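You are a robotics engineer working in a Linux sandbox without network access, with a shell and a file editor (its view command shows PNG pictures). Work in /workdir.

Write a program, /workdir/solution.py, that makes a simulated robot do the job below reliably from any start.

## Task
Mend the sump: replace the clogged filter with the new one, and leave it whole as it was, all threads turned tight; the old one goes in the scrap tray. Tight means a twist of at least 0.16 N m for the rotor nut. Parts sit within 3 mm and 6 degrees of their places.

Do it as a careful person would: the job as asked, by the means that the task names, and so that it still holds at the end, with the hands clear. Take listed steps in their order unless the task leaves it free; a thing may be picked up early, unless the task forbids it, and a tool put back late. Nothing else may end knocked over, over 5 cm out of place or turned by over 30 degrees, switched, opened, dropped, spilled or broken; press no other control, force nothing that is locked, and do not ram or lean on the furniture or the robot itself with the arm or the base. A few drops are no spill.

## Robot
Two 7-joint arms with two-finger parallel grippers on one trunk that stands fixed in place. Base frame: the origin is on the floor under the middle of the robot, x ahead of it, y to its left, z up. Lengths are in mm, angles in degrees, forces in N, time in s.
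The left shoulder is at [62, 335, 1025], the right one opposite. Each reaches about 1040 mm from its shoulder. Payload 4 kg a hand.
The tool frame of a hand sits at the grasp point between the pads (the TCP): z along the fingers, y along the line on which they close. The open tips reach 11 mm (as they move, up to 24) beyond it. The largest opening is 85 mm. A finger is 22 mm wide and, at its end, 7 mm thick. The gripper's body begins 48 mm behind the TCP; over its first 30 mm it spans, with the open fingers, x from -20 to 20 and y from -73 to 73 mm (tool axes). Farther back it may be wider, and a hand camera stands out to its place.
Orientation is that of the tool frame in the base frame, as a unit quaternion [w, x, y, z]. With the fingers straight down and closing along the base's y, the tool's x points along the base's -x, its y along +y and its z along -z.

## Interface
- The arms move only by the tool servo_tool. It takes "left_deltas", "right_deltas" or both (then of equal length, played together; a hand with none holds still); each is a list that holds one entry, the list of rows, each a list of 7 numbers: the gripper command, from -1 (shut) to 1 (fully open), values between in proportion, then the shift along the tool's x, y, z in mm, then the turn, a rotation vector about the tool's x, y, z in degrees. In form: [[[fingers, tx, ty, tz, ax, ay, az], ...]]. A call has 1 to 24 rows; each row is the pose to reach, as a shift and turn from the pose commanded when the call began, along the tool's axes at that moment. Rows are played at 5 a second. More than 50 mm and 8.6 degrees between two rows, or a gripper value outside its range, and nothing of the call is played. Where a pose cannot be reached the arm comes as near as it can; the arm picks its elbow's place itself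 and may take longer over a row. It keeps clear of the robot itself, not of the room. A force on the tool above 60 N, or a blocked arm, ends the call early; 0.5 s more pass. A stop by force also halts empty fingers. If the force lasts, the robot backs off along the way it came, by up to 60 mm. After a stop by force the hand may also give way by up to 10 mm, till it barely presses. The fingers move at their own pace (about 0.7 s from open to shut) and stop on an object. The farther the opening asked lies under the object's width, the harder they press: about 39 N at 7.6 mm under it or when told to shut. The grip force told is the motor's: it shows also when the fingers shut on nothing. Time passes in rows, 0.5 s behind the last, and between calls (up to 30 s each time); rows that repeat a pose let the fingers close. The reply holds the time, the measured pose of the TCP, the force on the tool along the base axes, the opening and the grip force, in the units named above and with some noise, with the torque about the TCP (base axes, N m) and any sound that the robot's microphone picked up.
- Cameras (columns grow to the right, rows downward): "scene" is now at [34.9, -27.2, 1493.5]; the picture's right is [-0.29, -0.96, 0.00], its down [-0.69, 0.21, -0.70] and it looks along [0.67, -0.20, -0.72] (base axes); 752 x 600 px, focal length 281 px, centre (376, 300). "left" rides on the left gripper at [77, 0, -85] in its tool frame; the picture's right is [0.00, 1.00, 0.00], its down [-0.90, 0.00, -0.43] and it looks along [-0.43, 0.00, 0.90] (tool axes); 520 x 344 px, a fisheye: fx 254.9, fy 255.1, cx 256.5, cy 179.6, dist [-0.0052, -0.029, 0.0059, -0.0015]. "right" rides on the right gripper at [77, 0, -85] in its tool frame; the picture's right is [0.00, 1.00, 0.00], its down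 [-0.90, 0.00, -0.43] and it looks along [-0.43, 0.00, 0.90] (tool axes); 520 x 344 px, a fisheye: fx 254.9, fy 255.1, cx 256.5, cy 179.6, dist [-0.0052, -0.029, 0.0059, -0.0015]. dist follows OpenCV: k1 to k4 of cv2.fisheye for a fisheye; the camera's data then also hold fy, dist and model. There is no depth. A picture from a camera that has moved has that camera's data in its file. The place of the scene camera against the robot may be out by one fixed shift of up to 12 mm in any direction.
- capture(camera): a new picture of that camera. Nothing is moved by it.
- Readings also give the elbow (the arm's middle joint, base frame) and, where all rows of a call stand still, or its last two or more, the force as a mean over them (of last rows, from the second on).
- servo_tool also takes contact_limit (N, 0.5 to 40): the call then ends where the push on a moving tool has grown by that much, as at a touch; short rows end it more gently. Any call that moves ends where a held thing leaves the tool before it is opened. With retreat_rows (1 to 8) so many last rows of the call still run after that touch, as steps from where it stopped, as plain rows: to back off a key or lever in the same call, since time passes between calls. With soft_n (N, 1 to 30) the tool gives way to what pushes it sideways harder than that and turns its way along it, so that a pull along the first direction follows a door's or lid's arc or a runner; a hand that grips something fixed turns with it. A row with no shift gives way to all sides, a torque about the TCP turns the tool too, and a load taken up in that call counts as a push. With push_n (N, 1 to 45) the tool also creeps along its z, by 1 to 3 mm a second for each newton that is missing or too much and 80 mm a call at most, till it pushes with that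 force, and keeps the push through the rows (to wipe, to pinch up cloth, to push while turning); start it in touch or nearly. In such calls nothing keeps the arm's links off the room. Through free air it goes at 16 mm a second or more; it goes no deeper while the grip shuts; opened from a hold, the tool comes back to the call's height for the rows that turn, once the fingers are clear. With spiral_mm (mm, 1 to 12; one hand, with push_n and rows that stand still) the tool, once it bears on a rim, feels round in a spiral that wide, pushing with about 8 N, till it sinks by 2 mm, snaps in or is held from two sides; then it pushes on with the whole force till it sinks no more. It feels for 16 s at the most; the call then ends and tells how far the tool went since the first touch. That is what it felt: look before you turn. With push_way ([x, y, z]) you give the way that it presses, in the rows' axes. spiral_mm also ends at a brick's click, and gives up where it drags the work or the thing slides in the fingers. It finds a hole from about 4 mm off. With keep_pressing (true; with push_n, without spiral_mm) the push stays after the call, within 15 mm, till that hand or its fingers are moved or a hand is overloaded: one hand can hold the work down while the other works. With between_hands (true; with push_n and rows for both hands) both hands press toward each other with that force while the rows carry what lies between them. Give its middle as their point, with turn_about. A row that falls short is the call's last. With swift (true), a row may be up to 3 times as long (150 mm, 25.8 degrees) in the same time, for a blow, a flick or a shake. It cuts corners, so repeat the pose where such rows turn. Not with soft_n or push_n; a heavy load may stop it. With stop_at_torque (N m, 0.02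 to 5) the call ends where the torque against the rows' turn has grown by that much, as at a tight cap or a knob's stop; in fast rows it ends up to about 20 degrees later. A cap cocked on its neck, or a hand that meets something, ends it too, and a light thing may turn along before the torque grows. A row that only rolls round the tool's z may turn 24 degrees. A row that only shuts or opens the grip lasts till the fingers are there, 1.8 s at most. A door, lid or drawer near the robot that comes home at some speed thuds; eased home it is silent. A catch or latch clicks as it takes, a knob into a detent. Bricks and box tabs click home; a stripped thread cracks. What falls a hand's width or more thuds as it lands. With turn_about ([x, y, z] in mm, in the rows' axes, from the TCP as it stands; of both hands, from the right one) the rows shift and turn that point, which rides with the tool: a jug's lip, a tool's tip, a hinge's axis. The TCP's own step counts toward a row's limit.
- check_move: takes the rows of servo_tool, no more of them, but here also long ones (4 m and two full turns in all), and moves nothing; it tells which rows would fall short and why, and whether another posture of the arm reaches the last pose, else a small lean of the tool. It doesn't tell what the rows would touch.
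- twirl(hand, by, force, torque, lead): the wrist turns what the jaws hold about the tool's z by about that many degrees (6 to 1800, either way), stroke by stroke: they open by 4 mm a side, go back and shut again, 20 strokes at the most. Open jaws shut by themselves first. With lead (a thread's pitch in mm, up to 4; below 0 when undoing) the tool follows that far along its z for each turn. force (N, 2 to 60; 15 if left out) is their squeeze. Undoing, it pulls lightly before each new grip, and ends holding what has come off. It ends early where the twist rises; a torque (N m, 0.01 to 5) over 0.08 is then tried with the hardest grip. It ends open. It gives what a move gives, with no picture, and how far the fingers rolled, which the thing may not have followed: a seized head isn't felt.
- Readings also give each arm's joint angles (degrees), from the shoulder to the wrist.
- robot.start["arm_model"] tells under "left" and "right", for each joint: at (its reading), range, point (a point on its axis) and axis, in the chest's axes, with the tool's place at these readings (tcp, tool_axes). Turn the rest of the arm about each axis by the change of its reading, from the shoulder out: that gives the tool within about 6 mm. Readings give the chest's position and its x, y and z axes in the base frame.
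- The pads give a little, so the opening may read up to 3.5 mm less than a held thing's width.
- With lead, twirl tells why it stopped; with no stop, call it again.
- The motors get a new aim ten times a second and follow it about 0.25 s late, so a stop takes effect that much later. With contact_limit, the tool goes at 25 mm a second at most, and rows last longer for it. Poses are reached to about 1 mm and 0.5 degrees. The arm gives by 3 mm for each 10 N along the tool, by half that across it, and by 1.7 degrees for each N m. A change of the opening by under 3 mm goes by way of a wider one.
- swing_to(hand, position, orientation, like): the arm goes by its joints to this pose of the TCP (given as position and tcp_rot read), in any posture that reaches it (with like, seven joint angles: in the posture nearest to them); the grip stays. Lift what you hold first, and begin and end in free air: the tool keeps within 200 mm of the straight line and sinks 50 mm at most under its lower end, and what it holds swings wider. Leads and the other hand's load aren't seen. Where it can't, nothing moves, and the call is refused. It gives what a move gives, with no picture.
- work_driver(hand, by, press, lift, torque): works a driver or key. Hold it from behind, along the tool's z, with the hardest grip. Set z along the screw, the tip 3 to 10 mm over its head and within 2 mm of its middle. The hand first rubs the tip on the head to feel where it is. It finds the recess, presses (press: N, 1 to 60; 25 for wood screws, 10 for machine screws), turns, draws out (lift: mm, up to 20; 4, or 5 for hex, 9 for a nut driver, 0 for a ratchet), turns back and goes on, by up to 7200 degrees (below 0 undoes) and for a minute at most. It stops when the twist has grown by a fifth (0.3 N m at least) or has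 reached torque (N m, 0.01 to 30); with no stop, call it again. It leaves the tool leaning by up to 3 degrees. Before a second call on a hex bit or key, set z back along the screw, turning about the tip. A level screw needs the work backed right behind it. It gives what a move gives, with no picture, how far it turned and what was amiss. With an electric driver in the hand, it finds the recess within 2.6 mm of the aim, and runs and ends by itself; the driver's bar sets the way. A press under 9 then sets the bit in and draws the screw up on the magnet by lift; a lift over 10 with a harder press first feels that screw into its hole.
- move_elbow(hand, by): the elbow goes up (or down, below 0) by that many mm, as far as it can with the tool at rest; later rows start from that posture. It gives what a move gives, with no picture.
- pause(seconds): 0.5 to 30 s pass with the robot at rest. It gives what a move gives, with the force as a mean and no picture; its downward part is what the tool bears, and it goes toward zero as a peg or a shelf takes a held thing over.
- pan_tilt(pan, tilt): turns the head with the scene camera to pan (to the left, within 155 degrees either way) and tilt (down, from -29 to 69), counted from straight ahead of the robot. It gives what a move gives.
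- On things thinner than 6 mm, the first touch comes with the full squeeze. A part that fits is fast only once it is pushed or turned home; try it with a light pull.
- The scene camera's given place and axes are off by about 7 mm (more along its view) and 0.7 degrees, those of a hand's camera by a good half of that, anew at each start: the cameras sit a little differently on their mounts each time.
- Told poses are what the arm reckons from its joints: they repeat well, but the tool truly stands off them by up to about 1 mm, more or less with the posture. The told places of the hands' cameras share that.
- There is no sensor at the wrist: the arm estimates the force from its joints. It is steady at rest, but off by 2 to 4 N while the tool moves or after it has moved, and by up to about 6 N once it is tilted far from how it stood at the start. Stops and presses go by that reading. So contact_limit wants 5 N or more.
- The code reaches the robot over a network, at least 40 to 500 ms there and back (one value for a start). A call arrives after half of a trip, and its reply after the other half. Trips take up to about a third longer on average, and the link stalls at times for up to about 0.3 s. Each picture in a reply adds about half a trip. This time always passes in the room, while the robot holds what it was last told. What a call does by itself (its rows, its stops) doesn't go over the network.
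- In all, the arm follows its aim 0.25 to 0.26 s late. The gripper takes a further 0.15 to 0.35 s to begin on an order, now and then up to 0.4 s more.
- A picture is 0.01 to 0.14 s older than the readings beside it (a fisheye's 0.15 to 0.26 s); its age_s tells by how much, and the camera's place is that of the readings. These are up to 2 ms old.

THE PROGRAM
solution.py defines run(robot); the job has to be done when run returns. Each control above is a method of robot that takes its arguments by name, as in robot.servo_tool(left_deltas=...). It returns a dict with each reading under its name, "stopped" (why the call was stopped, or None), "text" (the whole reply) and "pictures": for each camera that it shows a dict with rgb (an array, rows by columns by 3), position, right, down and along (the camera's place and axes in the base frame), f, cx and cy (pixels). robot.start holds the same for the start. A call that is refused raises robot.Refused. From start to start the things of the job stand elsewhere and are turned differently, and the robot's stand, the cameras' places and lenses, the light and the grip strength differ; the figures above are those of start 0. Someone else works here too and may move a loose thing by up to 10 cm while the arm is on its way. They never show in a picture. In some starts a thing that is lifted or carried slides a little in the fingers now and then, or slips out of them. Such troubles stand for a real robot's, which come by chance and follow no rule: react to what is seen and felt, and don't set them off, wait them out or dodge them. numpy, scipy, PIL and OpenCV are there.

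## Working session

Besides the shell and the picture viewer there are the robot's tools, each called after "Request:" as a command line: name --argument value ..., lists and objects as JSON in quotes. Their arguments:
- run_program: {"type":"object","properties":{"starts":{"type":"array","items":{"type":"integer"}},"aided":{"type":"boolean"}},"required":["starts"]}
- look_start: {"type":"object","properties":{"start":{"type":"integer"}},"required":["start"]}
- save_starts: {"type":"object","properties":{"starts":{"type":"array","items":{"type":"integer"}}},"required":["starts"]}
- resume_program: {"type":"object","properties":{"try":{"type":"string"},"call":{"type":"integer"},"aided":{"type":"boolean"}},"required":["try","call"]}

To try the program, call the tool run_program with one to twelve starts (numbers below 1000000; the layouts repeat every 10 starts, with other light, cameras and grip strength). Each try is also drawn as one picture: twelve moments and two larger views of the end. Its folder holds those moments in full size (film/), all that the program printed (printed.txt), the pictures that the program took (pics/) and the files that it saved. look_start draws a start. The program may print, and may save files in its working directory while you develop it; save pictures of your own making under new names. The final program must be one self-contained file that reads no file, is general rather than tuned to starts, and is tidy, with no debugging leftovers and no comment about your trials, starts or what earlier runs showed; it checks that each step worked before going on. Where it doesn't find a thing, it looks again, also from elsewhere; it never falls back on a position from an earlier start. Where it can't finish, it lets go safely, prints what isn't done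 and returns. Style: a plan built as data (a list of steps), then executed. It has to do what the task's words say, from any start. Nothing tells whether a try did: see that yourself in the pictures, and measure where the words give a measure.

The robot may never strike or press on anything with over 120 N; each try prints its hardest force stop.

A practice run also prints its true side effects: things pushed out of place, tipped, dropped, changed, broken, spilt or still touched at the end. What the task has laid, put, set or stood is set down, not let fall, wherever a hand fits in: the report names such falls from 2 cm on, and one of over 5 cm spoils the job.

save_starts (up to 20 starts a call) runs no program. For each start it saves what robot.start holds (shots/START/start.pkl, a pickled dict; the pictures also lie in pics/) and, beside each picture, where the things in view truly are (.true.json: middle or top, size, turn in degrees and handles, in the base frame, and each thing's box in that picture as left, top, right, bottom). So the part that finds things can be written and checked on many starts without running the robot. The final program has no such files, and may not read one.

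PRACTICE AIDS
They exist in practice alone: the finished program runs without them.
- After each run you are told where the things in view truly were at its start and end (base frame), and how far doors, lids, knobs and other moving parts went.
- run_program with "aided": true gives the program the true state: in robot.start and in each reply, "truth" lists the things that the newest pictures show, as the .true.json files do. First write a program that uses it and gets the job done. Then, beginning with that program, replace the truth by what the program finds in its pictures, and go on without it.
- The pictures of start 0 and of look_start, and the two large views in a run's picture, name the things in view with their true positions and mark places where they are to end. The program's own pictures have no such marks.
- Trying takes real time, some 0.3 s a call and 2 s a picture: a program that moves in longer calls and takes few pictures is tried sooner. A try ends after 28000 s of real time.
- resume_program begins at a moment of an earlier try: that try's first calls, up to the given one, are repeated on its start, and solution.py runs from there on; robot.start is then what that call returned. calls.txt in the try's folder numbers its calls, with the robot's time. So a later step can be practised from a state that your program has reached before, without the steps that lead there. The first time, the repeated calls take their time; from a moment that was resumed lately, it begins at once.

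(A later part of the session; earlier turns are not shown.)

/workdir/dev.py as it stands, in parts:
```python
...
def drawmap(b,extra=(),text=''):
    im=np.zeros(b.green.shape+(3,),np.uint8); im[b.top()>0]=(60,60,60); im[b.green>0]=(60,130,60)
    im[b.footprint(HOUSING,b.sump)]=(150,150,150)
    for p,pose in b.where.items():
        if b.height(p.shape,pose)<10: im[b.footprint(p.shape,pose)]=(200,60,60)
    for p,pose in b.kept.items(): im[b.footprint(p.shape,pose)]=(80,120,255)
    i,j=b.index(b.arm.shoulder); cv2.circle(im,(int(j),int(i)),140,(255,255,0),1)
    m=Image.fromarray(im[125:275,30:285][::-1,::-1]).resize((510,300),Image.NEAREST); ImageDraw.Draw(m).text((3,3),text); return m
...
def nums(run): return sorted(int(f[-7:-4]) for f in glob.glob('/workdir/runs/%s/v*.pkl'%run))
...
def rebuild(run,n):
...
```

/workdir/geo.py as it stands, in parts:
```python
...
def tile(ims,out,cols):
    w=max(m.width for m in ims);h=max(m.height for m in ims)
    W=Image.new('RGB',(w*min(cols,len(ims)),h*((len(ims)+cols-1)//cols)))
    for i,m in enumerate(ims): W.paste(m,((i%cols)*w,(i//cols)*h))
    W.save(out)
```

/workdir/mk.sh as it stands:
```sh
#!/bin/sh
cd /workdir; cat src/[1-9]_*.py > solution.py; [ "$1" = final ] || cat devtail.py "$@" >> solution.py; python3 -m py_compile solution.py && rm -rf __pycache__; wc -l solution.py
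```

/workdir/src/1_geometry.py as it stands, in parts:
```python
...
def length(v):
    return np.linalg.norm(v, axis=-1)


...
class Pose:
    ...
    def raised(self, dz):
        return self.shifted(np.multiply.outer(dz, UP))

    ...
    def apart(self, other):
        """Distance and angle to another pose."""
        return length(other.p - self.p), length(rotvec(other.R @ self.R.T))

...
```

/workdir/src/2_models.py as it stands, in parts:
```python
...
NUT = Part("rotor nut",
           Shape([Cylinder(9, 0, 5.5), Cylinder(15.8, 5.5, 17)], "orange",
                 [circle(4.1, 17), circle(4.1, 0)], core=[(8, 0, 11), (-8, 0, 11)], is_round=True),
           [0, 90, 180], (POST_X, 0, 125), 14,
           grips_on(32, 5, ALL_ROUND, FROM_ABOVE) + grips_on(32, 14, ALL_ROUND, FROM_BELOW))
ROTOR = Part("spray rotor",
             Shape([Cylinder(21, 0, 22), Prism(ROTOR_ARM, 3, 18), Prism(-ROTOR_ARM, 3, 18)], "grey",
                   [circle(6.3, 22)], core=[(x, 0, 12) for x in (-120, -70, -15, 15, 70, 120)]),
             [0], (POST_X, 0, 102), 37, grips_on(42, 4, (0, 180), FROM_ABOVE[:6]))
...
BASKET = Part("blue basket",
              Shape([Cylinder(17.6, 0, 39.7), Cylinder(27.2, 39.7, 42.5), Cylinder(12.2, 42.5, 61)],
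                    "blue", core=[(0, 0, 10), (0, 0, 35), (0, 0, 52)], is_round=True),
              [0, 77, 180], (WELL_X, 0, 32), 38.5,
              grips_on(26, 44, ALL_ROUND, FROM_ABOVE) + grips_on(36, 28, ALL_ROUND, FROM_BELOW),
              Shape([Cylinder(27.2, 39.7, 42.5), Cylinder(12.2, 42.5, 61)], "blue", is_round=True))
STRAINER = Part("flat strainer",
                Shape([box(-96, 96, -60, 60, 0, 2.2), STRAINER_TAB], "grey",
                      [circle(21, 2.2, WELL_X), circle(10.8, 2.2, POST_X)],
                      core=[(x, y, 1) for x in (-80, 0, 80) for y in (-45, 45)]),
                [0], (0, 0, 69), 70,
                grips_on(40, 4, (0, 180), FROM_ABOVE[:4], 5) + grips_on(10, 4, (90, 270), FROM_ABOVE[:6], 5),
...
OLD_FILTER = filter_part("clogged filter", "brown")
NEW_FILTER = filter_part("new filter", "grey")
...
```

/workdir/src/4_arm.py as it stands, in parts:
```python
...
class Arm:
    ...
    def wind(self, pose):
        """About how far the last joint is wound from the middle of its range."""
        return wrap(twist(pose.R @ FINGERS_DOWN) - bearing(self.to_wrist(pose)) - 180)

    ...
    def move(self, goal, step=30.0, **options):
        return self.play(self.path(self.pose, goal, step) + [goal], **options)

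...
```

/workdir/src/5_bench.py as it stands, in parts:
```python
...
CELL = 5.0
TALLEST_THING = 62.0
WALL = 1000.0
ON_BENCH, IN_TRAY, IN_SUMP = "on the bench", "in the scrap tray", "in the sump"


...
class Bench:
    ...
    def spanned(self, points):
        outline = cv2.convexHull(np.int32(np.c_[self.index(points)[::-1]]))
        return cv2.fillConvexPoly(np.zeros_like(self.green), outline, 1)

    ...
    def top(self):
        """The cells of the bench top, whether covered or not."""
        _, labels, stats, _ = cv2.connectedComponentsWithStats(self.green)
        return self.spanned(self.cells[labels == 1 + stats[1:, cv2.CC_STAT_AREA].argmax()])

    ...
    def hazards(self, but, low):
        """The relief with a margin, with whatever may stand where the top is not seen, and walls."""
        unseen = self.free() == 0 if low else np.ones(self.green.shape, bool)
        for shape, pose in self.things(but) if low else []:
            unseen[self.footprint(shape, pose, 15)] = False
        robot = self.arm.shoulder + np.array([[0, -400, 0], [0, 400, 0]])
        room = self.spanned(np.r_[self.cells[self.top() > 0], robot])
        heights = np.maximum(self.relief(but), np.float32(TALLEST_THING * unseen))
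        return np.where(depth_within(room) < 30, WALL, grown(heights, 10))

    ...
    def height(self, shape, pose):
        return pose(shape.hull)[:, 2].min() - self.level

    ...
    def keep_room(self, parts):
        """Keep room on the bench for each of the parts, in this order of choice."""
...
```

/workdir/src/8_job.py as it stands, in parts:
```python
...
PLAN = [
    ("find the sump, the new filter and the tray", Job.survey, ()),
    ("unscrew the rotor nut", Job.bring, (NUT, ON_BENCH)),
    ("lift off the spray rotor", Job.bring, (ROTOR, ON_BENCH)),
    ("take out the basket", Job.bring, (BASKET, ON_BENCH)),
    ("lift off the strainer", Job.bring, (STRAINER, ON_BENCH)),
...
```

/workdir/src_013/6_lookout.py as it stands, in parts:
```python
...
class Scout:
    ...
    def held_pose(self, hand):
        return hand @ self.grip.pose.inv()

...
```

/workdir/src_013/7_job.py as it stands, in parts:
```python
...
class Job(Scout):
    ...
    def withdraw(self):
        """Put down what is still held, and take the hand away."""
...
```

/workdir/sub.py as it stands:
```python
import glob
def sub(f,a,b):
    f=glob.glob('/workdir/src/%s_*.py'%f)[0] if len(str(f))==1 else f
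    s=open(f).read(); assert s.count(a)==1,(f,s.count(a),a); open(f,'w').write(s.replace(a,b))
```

View /workdir/v/a.png

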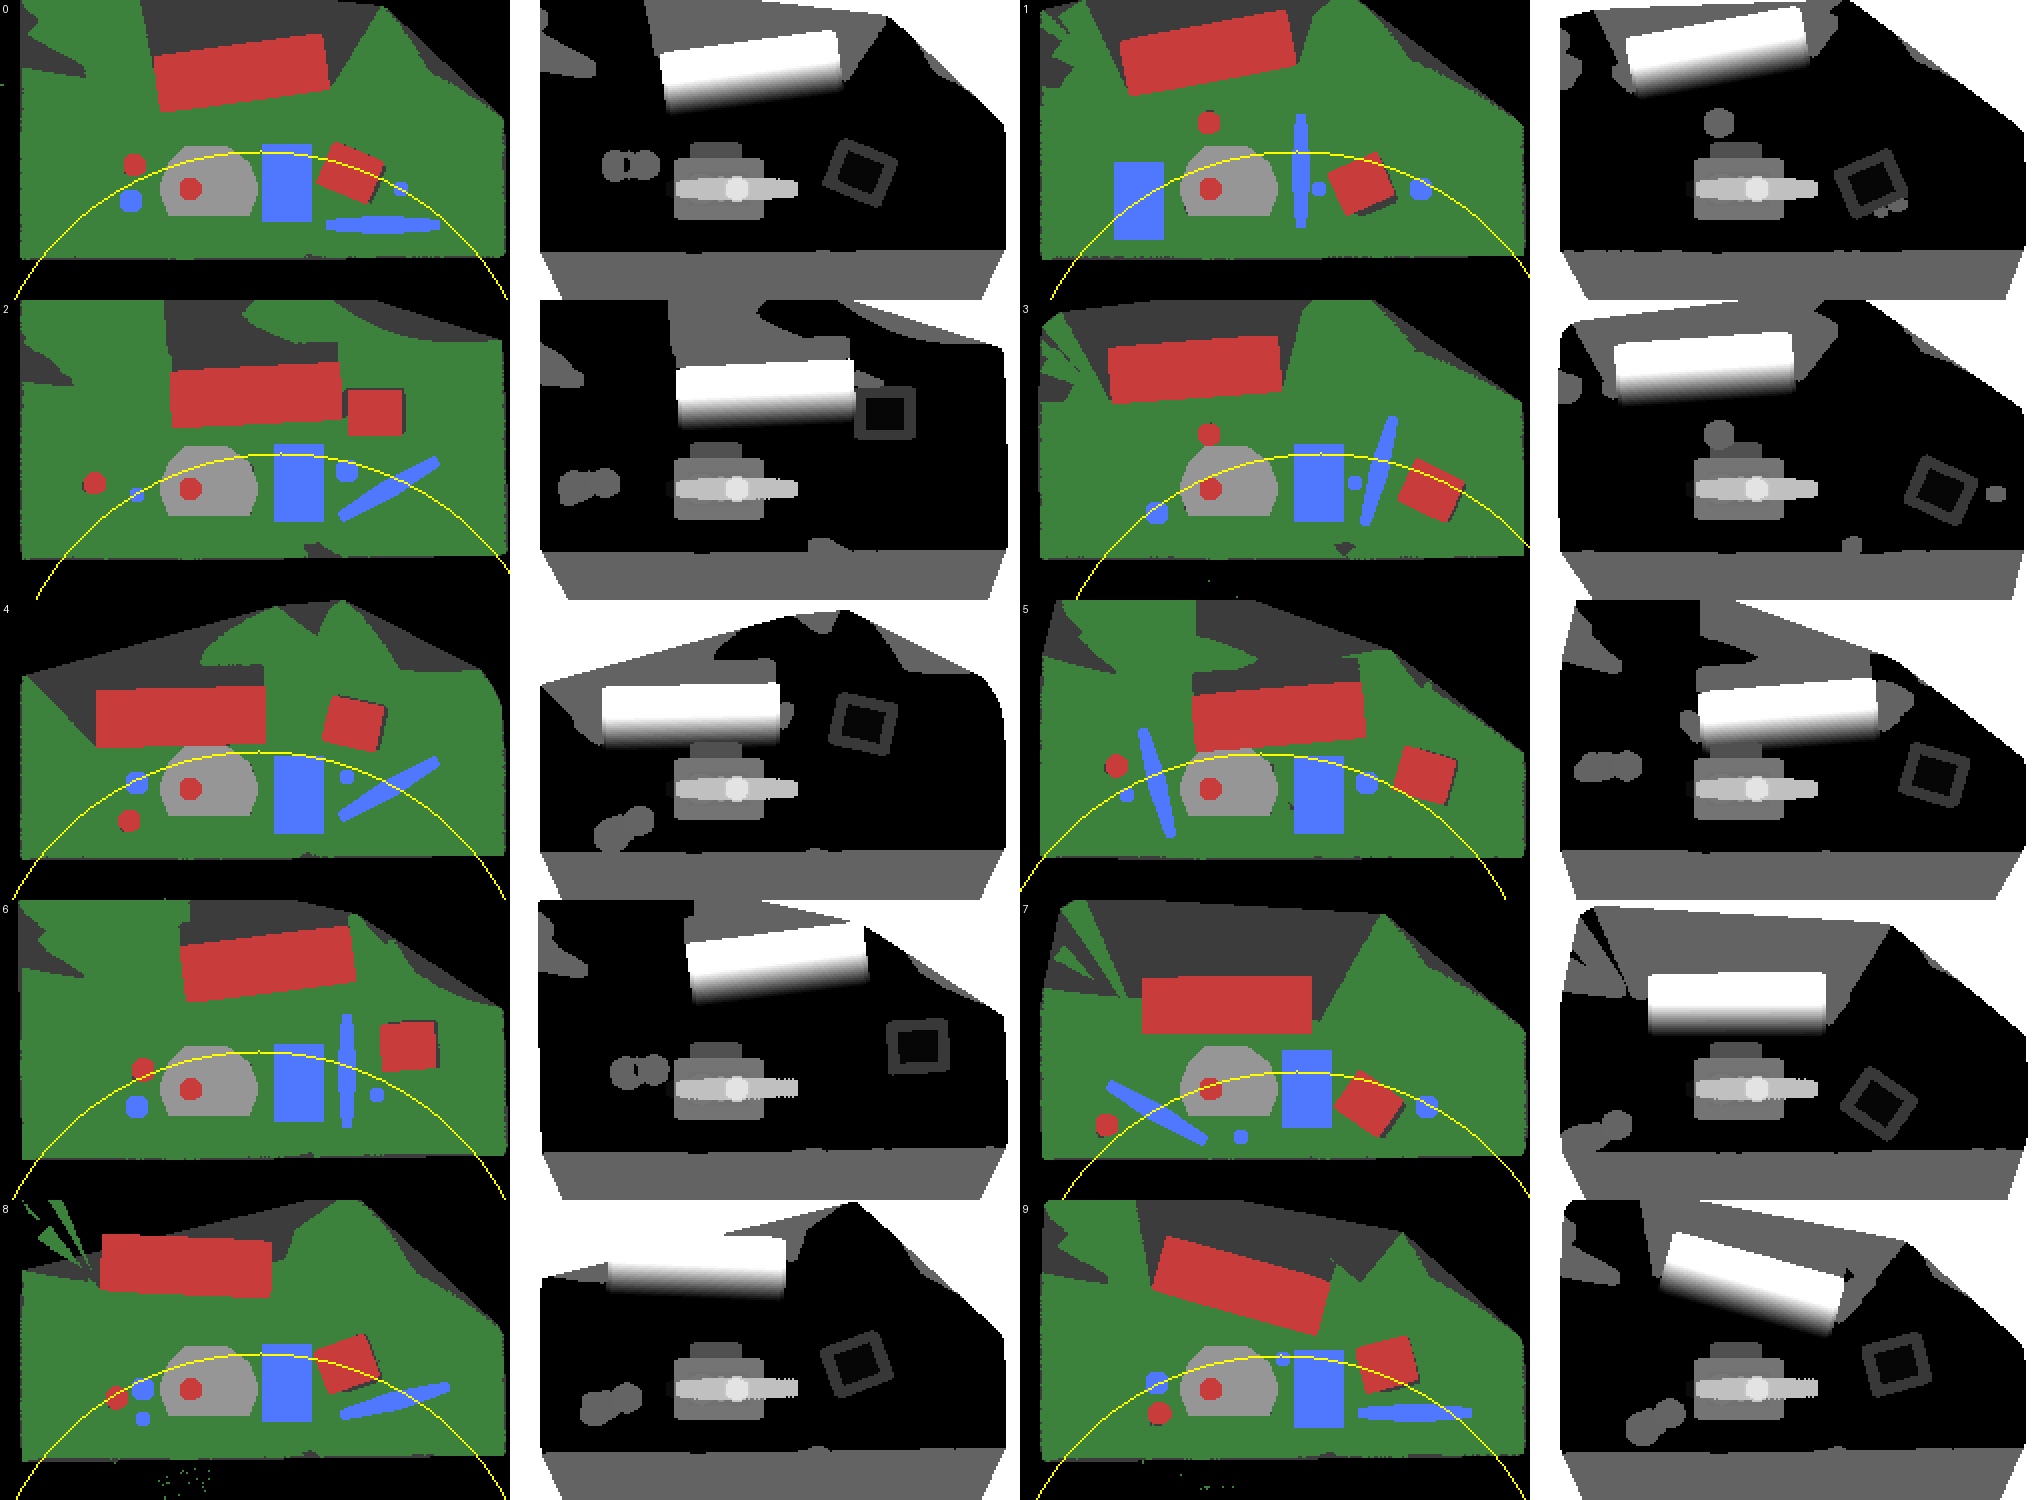

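```bash
cd /workdir && python3 - <<'E'
from sub import sub
sub(5,'''        robot = self.arm.shoulder + np.array([[0, -400, 0], [0, 400, 0]])
        room = self.spanned(np.r_[self.cells[self.top() > 0], robot])
''','''        room = self.spanned(np.r_[self.cells[self.top() > 0], ROBOT_SPACE])
''')
sub(5,'''WALL = 1000.0
''','''WALL = 1000.0
ROBOT_SPACE = [(0.0, -735.0, 0.0), (0.0, 735.0, 0.0)]      # is free of walls, as far as the bench
''')
E
cat > t9.py <<'E'
# kinematic dry run of the whole plan: no pictures, everything is where it is believed to be
from dev import *
import sys
def dry(s,show=True):
    run='013_start%d'%s; J,v=rebuild(run,nums(run)[11]); b=J.bench; arm=J.arm
    b.keep_room([STRAINER,ROTOR,BASKET,NUT]); tracks=[]; T=[0,0]
    def play(poses,**o):
        T[0]+=0.2*len(poses)+0.5; T[1]+=1
        prev=arm.pose
        for p in poses:
            d,a=prev.apart(p); assert d<=50 and a<=8.6,(d,a); prev=p
            if J.held:
                hp=J.held_pose(p); tracks.append((J.held,hp.p,b.height(J.held.shape,hp)))
        arm.pose=poses[-1]; arm.joints=[0]*6+[arm.wind(arm.pose)]
        if arm.opening==0: arm.width=G[0].width-1
        elif arm.opening: arm.width=arm.opening
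        return None
    G=[None]; arm.play=play; arm.joints=[0]*6+[arm.wind(arm.pose)]
    rf=J.reach_for
    def reach(p,to):
        r=rf(p,to); G[0]=r[0]; return r
    J.reach_for=reach
    def feel(goal,step):
        arm.move(goal if not J.held else goal.raised(4.5),step); return 0
    J.feel=feel
    def snap(): T[0]+=1; T[1]+=1
    J.snap=snap; J.recognise=lambda p,vs,near:(1.0,near); J.find_seated=lambda p,vs:(1.0,b.seats[p])
    J.unscrew=lambda:None; arm.twirl=lambda *a,**k:'torque'
    for name,act,args in PLAN[1:]:
        t=time.process_time(); t0=T[0]; n=len(tracks)
        try: act(J,*args)
        except Trouble as e: print('   TROUBLE',name,e)
        tr=tracks[n:]
        L=sum(length(a[1][:2]-c[1][:2]) for a,c in zip(tr,tr[1:])); Hs=sum(length(a[1][:2]-c[1][:2]) for a,c in zip(tr,tr[1:]) if a[2]>35)
        if show: print('  %-50s cpu %.1f robot %.0f carry %.0f high %.0f'%(name,time.process_time()-t,T[0]-t0,L,Hs))
    J.withdraw(); print(s,'time',T)
    m=drawmap(b,text=str(s)).resize((1020,600),Image.NEAREST); d=ImageDraw.Draw(m)
    for p,q,h in tracks:
        i,j=(q[:2]-b.origin)/CELL; x,y=(284.5-j)*4,(274.5-i)*4; c={NUT:(255,140,0),ROTOR:(255,255,255),BASKET:(0,200,255),STRAINER:(255,255,0),OLD_FILTER:(0,0,0),NEW_FILTER:(255,0,255)}[p]
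        r=1+h/30; d.ellipse([x-r,y-r,x+r,y+r],outline=c)
    return m.crop((0,170,1020,600))
tile([dry(int(s),len(sys.argv)<4) for s in sys.argv[1:]],'v/a.png',2)
E
python3 t9.py 0 3
```

```text
rotor nut: the rotor nut is not to be seen
rotor nut: the rotor nut is not to be seen
rotor nut: the rotor nut is not to be seen
   TROUBLE unscrew the rotor nut the rotor nut could not be put on the bench
  unscrew the rotor nut                              cpu 1.7 robot 284 carry 0 high 0
spray rotor: the spray rotor is not to be seen
spray rotor: the spray rotor is not to be seen
spray rotor: the spray rotor is not to be seen
   TROUBLE lift off the spray rotor the spray rotor could not be put on the bench
  lift off the spray rotor                           cpu 1.7 robot 288 carry 0 high 0
blue basket: the blue basket is not to be seen
blue basket: the blue basket is not to be seen
blue basket: the blue basket is not to be seen
   TROUBLE take out the basket the blue basket could not be put on the bench
  take out the basket                                cpu 1.7 robot 283 carry 0 high 0
flat strainer: the flat strainer is not to be seen
flat strainer: the flat strainer is not to be seen
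flat strainer: the flat strainer is not to be seen
   TROUBLE lift off the strainer the flat strainer could not be put on the bench
  lift off the strainer                              cpu 1.9 robot 305 carry 0 high 0
clogged filter: the clogged filter is not to be seen
clogged filter: the clogged filter is not to be seen
clogged filter: the clogged filter is not to be seen
   TROUBLE put the clogged filter in the scrap tray the clogged filter could not be put in the scrap tray
  put the clogged filter in the scrap tray           cpu 1.8 robot 291 carry 0 high 0
new filter: the new filter is not to be seen
new filter: the new filter is not to be seen
new filter: the new filter is not to be seen
   TROUBLE put the new filter in the new filter could not be put in the sump
  put the new filter in                              cpu 1.5 robot 240 carry 0 high 0
flat strainer: the flat strainer is not to be seen
flat strainer: the flat strainer is not to be seen
flat strainer: the flat strainer is not to be seen
   TROUBLE put the strainer back the flat strainer could not be put in the sump
  put the strainer back                              cpu 1.9 robot 305 carry 0 high 0
blue basket: the blue basket is not to be seen
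blue basket: the blue basket is not to be seen
blue basket: the blue basket is not to be seen
   TROUBLE put the basket back the blue basket could not be put in the sump
  put the basket back                                cpu 1.7 robot 284 carry 0 high 0
spray rotor: the spray rotor is not to be seen
spray rotor: the spray rotor is not to be seen
spray rotor: the spray rotor is not to be seen
   TROUBLE put the spray rotor back the spray rotor could not be put in the sump
  put the spray rotor back                           cpu 1.7 robot 288 carry 0 high 0
rotor nut: the rotor nut is not to be seen
rotor nut: the rotor nut is not to be seen
rotor nut: the rotor nut is not to be seen
   TROUBLE set the rotor nut on its stud the rotor nut could not be put in the sump
  set the rotor nut on its stud                      cpu 1.6 robot 289 carry 0 high 0
  turn the rotor nut tight                           cpu 0.0 robot 14 carry 0 high 0
   TROUBLE see that the rotor stands as it did the spray rotor is not to be seen
  see that the rotor stands as it did                cpu 0.5 robot 91 carry 0 high 0
clogged filter: the clogged filter is not to be seen
clogged filter: the clogged filter is not to be seen
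clogged filter: the clogged filter is not to be seen
   TROUBLE see that the clogged filter is still in the tray the clogged filter could not be put in the scrap tray
  see that the clogged filter is still in the tray   cpu 1.7 robot 290 carry 0 high 0
0 time [3257.700000000006, 1238]
rotor nut: the rotor nut is not to be seen
rotor nut: the rotor nut is not to be seen
rotor nut: the rotor nut is not to be seen
   TROUBLE unscrew the rotor nut the rotor nut could not be put on the bench
  unscrew the rotor nut                              cpu 1.6 robot 281 carry 0 high 0
spray rotor: the spray rotor is not to be seen
spray rotor: the spray rotor is not to be seen
spray rotor: the spray rotor is not to be seen
   TROUBLE lift off the spray rotor the spray rotor could not be put on the bench
  lift off the spray rotor                           cpu 1.6 robot 285 carry 0 high 0
blue basket: the blue basket is not to be seen
blue basket: the blue basket is not to be seen
blue basket: the blue basket is not to be seen
   TROUBLE take out the basket the blue basket could not be put on the bench
  take out the basket                                cpu 1.7 robot 284 carry 0 high 0
flat strainer: the flat strainer is not to be seen
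flat strainer: the flat strainer is not to be seen
flat strainer: the flat strainer is not to be seen
   TROUBLE lift off the strainer the flat strainer could not be put on the bench
  lift off the strainer                              cpu 1.8 robot 269 carry 0 high 0
clogged filter: the clogged filter is not to be seen
clogged filter: the clogged filter is not to be seen
clogged filter: the clogged filter is not to be seen
   TROUBLE put the clogged filter in the scrap tray the clogged filter could not be put in the scrap tray
  put the clogged filter in the scrap tray           cpu 1.7 robot 284 carry 0 high 0
new filter: the new filter is not to be seen
new filter: the new filter is not to be seen
new filter: the new filter is not to be seen
   TROUBLE put the new filter in the new filter could not be put in the sump
  put the new filter in                              cpu 1.4 robot 212 carry 0 high 0
flat strainer: the flat strainer is not to be seen
flat strainer: the flat strainer is not to be seen
flat strainer: the flat strainer is not to be seen
   TROUBLE put the strainer back the flat strainer could not be put in the sump
  put the strainer back                              cpu 1.7 robot 269 carry 0 high 0
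blue basket: the blue basket is not to be seen
blue basket: the blue basket is not to be seen
blue basket: the blue basket is not to be seen
   TROUBLE put the basket back the blue basket could not be put in the sump
  put the basket back                                cpu 1.8 robot 284 carry 0 high 0
spray rotor: the spray rotor is not to be seen
spray rotor: the spray rotor is not to be seen
spray rotor: the spray rotor is not to be seen
   TROUBLE put the spray rotor back the spray rotor could not be put in the sump
  put the spray rotor back                           cpu 1.7 robot 285 carry 0 high 0
rotor nut: the rotor nut is not to be seen
rotor nut: the rotor nut is not to be seen
rotor nut: the rotor nut is not to be seen
   TROUBLE set the rotor nut on its stud the rotor nut could not be put in the sump
  set the rotor nut on its stud                      cpu 1.7 robot 285 carry 0 high 0
  turn the rotor nut tight                           cpu 0.0 robot 14 carry 0 high 0
   TROUBLE see that the rotor stands as it did the spray rotor is not to be seen
  see that the rotor stands as it did                cpu 0.6 robot 90 carry 0 high 0
clogged filter: the clogged filter is not to be seen
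clogged filter: the clogged filter is not to be seen
clogged filter: the clogged filter is not to be seen
   TROUBLE see that the clogged filter is still in the tray the clogged filter could not be put in the scrap tray
  see that the clogged filter is still in the tray   cpu 1.7 robot 284 carry 0 high 0
3 time [3130.5999999999985, 1176]
```

```bash
cd /workdir && sed -i 's/def snap(): T\[0\]+=1; T\[1\]+=1/def snap(): T[0]+=1; T[1]+=1; return v/' t9.py && python3 t9.py 0 3 | head -50 && python3 t9.py 0 1 2 3 4 5 6 7 8 9 | head -50
```

```text
  unscrew the rotor nut                              cpu 1.0 robot 38 carry 530 high 344
  lift off the spray rotor                           cpu 0.8 robot 44 carry 486 high 420
  take out the basket                                cpu 0.6 robot 32 carry 205 high 159
  lift off the strainer                              cpu 0.4 robot 33 carry 237 high 227
  put the clogged filter in the scrap tray           cpu 1.0 robot 40 carry 448 high 284
  put the new filter in                              cpu 0.4 robot 30 carry 153 high 115
  put the strainer back                              cpu 0.4 robot 33 carry 246 high 231
  put the basket back                                cpu 0.3 robot 28 carry 199 high 117
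  put the spray rotor back                           cpu 0.7 robot 46 carry 507 high 431
  set the rotor nut on its stud                      cpu 0.9 robot 44 carry 558 high 364
  turn the rotor nut tight                           cpu 0.0 robot 9 carry 0 high 0
  see that the rotor stands as it did                cpu 0.0 robot 2 carry 0 high 0
  see that the clogged filter is still in the tray   cpu 0.0 robot 5 carry 0 high 0
0 time [388.40000000000003, 182]
  unscrew the rotor nut                              cpu 0.6 robot 30 carry 297 high 144
  lift off the spray rotor                           cpu 0.7 robot 39 carry 368 high 148
  take out the basket                                cpu 0.5 robot 34 carry 180 high 111
  lift off the strainer                              cpu 0.4 robot 33 carry 260 high 212
  put the clogged filter in the scrap tray           cpu 1.1 robot 45 carry 607 high 394
  put the new filter in                              cpu 0.3 robot 32 carry 136 high 135
  put the strainer back                              cpu 0.3 robot 37 carry 305 high 215
  put the basket back                                cpu 0.3 robot 28 carry 182 high 112
  put the spray rotor back                           cpu 0.6 robot 38 carry 411 high 171
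  set the rotor nut on its stud                      cpu 0.6 robot 33 carry 361 high 146
  turn the rotor nut tight                           cpu 0.0 robot 9 carry 0 high 0
  see that the rotor stands as it did                cpu 0.0 robot 2 carry 0 high 0
  see that the clogged filter is still in the tray   cpu 0.0 robot 6 carry 0 high 0
3 time [371.19999999999993, 181]
0 time [388.40000000000003, 182]
1 time [376.3, 178]
2 time [395.0, 180]
3 time [371.19999999999993, 181]
4 time [372.6, 178]
5 time [380.6, 180]
6 time [377.90000000000003, 187]
7 time [392.3, 184]
8 time [377.50000000000006, 181]
9 time [380.4000000000001, 174]
```

View /workdir/v/a.png

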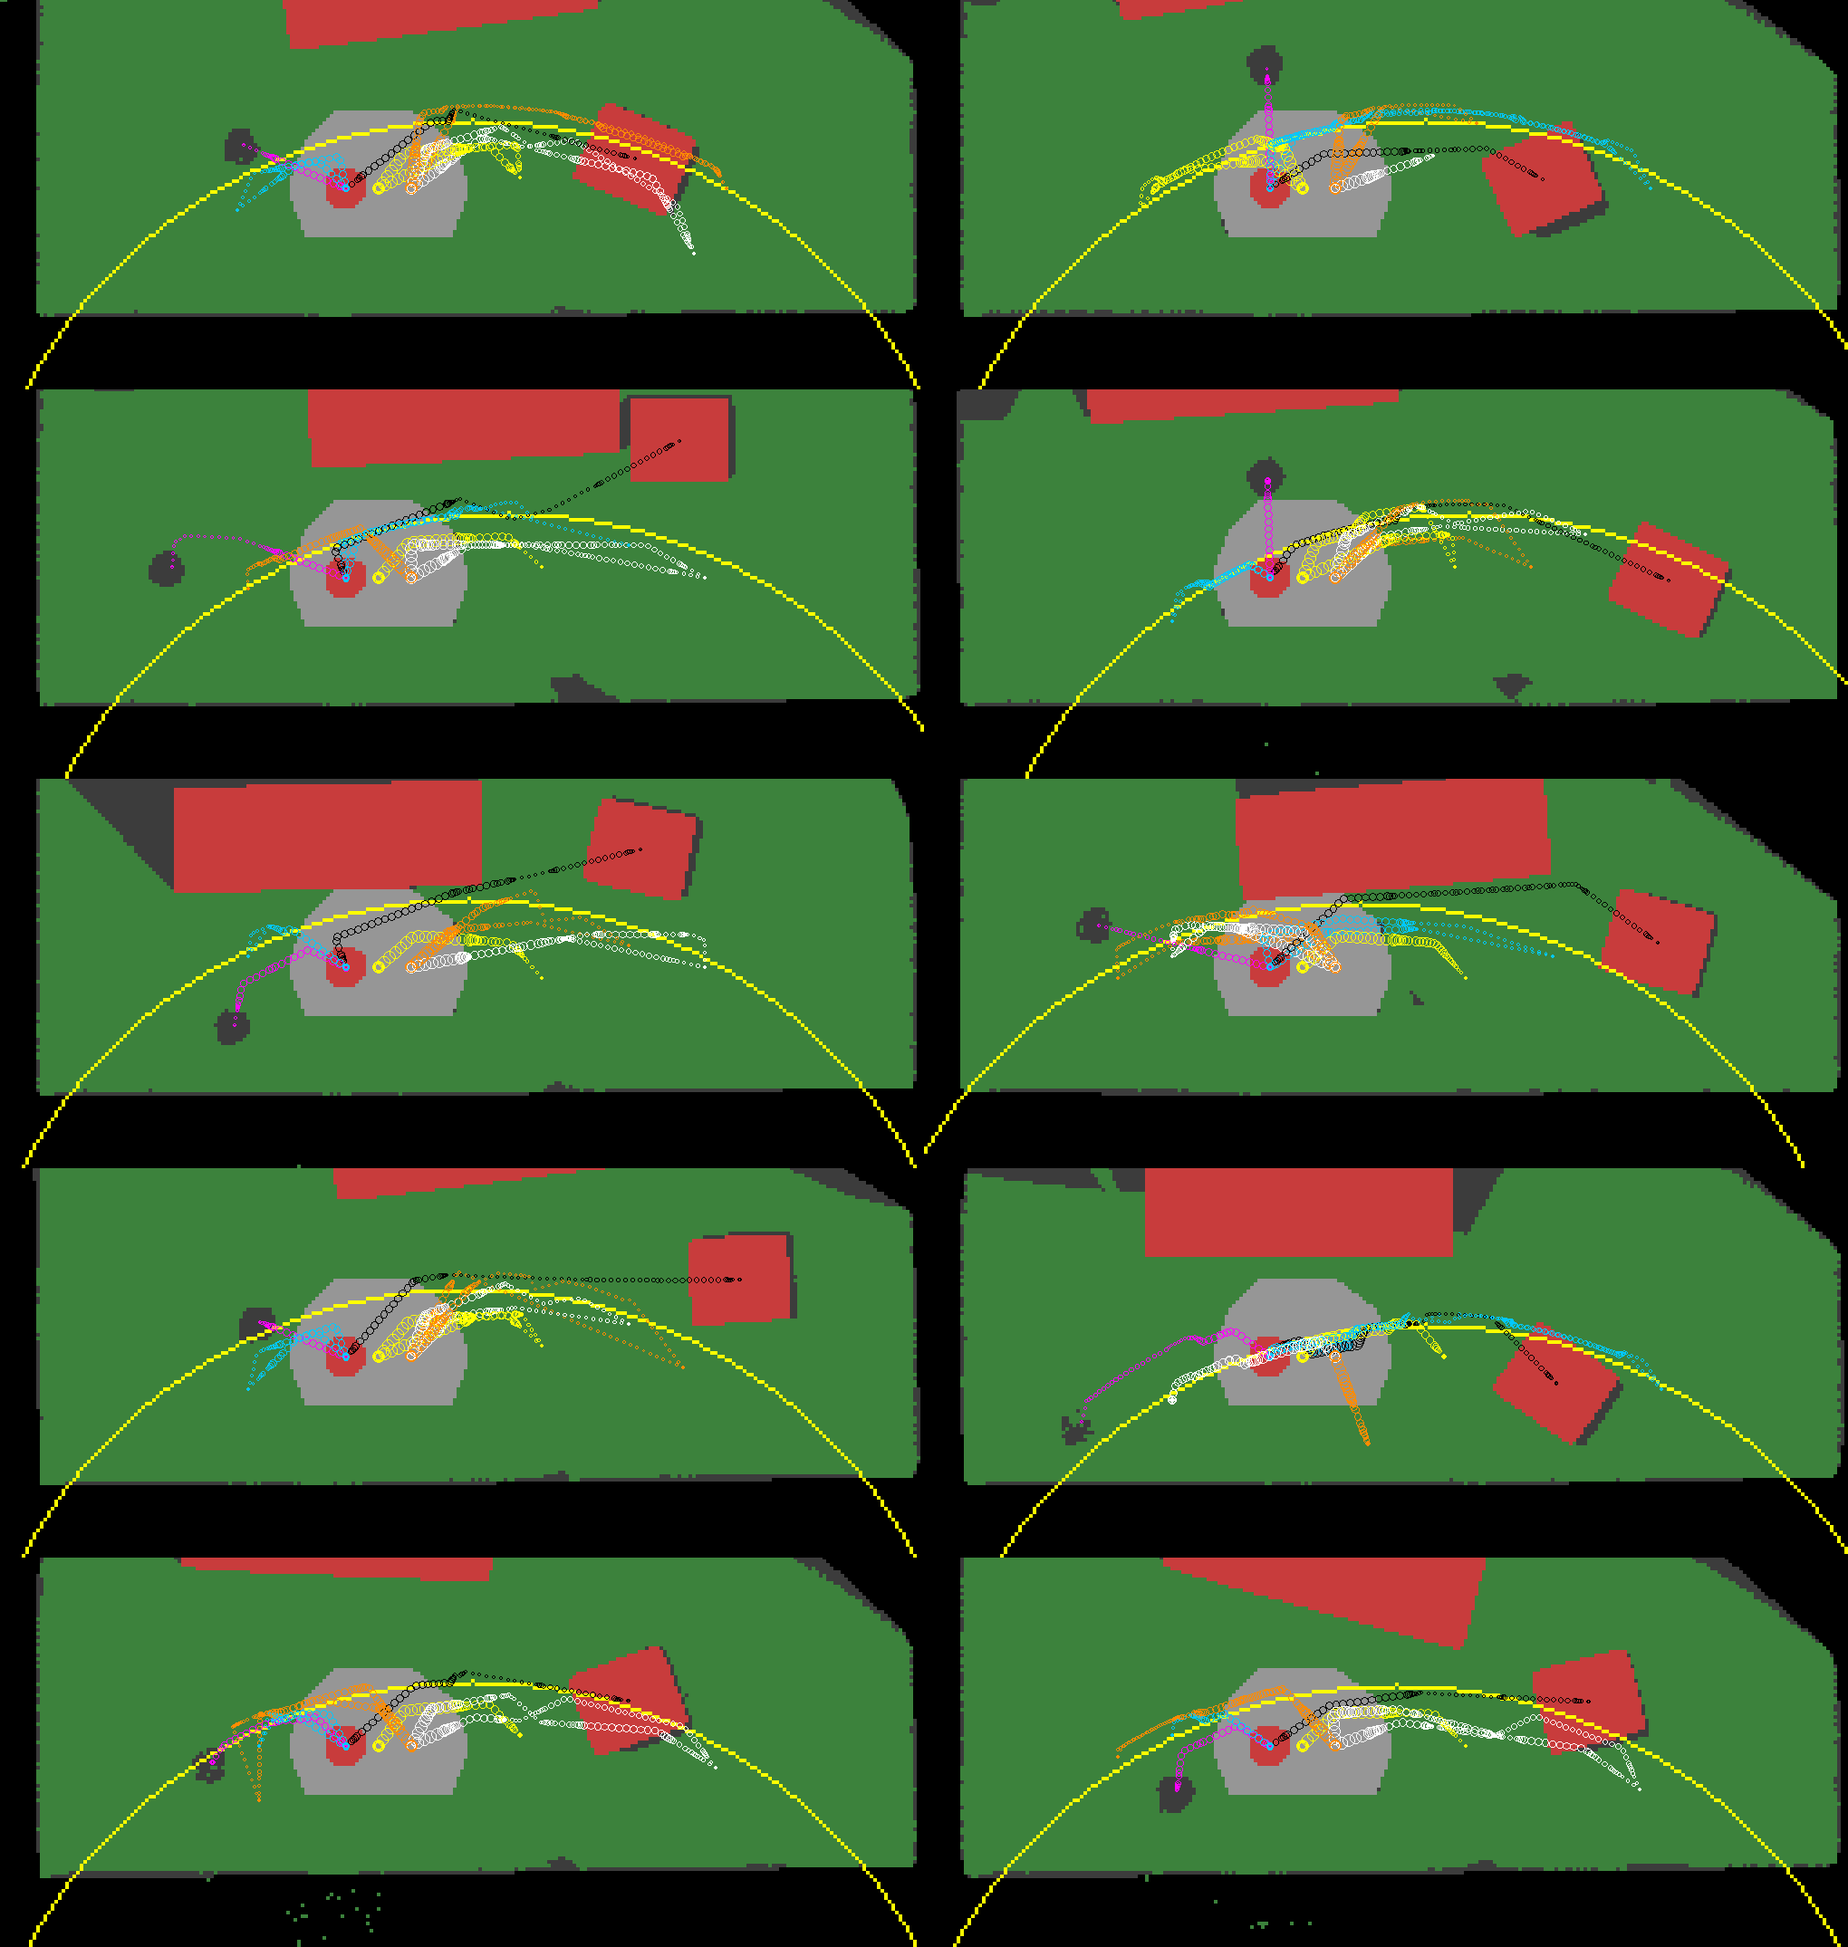

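```bash
cd /workdir && python3 - <<'E'
from sub import sub
sub(5,"+ 0.05 * length(many.p - self.seats[part].p))","+ 0.09 * length(many.p - self.seats[part].p))")
E
python3 t9.py 0 1 2 3 4 5 6 7 8 9 | head -50; ./mk.sh
```

```text
0 time [363.0000000000001, 178]
1 time [376.3, 178]
2 time [382.8, 181]
3 time [371.20000000000005, 181]
4 time [372.6, 178]
5 time [380.6, 180]
6 time [377.90000000000003, 187]
7 time [345.70000000000005, 173]
8 time [377.50000000000006, 181]
9 time [362.8, 173]
1813 solution.py
```

Request:
run_program --starts '[0,3,11,12]' --aided true

```text
start 0: the program ran to its end; ended at 960 s after 265 calls; force stops 0; side effects: none; picture: runs/014_start0/film.png
truly, at the start (base frame, mm): filter middle [727.0, -19.0, 771.0], turned 126.0 degrees; flat strainer middle [668.0, -205.0, 819.0], turned -90.0 degrees; blue basket middle [668.0, -160.0, 802.0], turned -90.0 degrees; spray rotor middle [668.0, -250.0, 853.0], turned -90.0 degrees; rotor nut middle [668.0, -250.0, 874.0], turned -90.0 degrees; scrap tray top [709.0, -558.0, 744.0], turned -113.0 degrees
truly, at the end (base frame, mm): filter middle [668.0, -160.0, 777.0], turned 146.0 degrees; flat strainer middle [668.0, -204.0, 819.0], turned -90.0 degrees; blue basket middle [668.0, -159.0, 802.0], turned -89.0 degrees; spray rotor middle [668.0, -250.0, 853.0], turned -90.0 degrees; rotor nut middle [668.0, -250.0, 874.0], turned -97.0 degrees; clogged filter middle [712.0, -560.0, 775.0], turned -159.0 degrees; scrap tray top [711.0, -558.0, 744.0], turned -113.0 degrees
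The filter is replaced and the sump is whole again.

start 3: the program ran to its end; ended at 960 s after 267 calls; force stops 0; side effects: none; picture: runs/014_start3/film.png
truly, at the start (base frame, mm): filter middle [804.0, -56.0, 771.0], turned -150.0 degrees; flat strainer middle [668.0, -105.0, 819.0], turned -90.0 degrees; blue basket middle [668.0, -60.0, 802.0], turned -90.0 degrees; spray rotor middle [668.0, -150.0, 853.0], turned -90.0 degrees; rotor nut middle [668.0, -150.0, 874.0], turned -90.0 degrees; scrap tray top [664.0, -609.0, 744.0], turned -114.0 degrees
truly, at the end (base frame, mm): filter middle [669.0, -61.0, 777.0], turned -124.0 degrees; flat strainer middle [669.0, -106.0, 819.0], turned -90.0 degrees; blue basket middle [669.0, -60.0, 802.0], turned -89.0 degrees; spray rotor middle [668.0, -150.0, 853.0], turned -90.0 degrees; rotor nut middle [668.0, -150.0, 874.0], turned -98.0 degrees; clogged filter middle [664.0, -610.0, 775.0], turned -170.0 degrees; scrap tray top [665.0, -611.0, 744.0], turned -114.0 degrees
The filter is replaced and the sump is whole again.

start 11: the program ran to its end; ended at 993 s after 282 calls; force stops 0; side effects: none; picture: runs/014_start11/film.png
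truly, at the start (base frame, mm): filter middle [833.0, -105.0, 771.0], turned 54.0 degrees; flat strainer middle [668.0, -155.0, 819.0], turned -90.0 degrees; blue basket middle [668.0, -110.0, 802.0], turned -90.0 degrees; spray rotor middle [668.0, -200.0, 853.0], turned -90.0 degrees; rotor nut middle [668.0, -200.0, 874.0], turned -90.0 degrees; scrap tray top [681.0, -485.0, 744.0], turned -67.0 degrees
truly, at the end (base frame, mm): filter middle [668.0, -109.0, 777.0], turned -37.0 degrees; flat strainer middle [668.0, -154.0, 819.0], turned -90.0 degrees; blue basket middle [668.0, -110.0, 802.0], turned -99.0 degrees; spray rotor middle [668.0, -200.0, 853.0], turned -90.0 degrees; rotor nut middle [668.0, -200.0, 874.0], turned -96.0 degrees; clogged filter middle [681.0, -487.0, 775.0], turned -147.0 degrees; scrap tray top [683.0, -486.0, 744.0], turned -67.0 degrees
The filter is replaced and the sump is whole again.

start 12: the program ran to its end; ended at 1002 s after 261 calls; force stops 0; side effects: none; picture: runs/014_start12/film.png
truly, at the start (base frame, mm): filter middle [682.0, 130.0, 771.0], turned 28.0 degrees; flat strainer middle [668.0, -155.0, 819.0], turned -90.0 degrees; blue basket middle [668.0, -110.0, 802.0], turned -90.0 degrees; spray rotor middle [668.0, -200.0, 853.0], turned -90.0 degrees; rotor nut middle [668.0, -200.0, 874.0], turned -90.0 degrees; scrap tray top [857.0, -570.0, 744.0], turned -89.0 degrees
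truly, at the end (base frame, mm): filter middle [669.0, -111.0, 777.0], turned 36.0 degrees; flat strainer middle [669.0, -156.0, 819.0], turned -90.0 degrees; blue basket middle [669.0, -110.0, 802.0], turned -97.0 degrees; spray rotor middle [668.0, -200.0, 853.0], turned -90.0 degrees; rotor nut middle [668.0, -200.0, 874.0], turned -98.0 degrees; clogged filter middle [856.0, -571.0, 775.0], turned -153.0 degrees; scrap tray top [858.0, -570.0, 744.0], turned -89.0 degrees
The filter is replaced and the sump is whole again.
```

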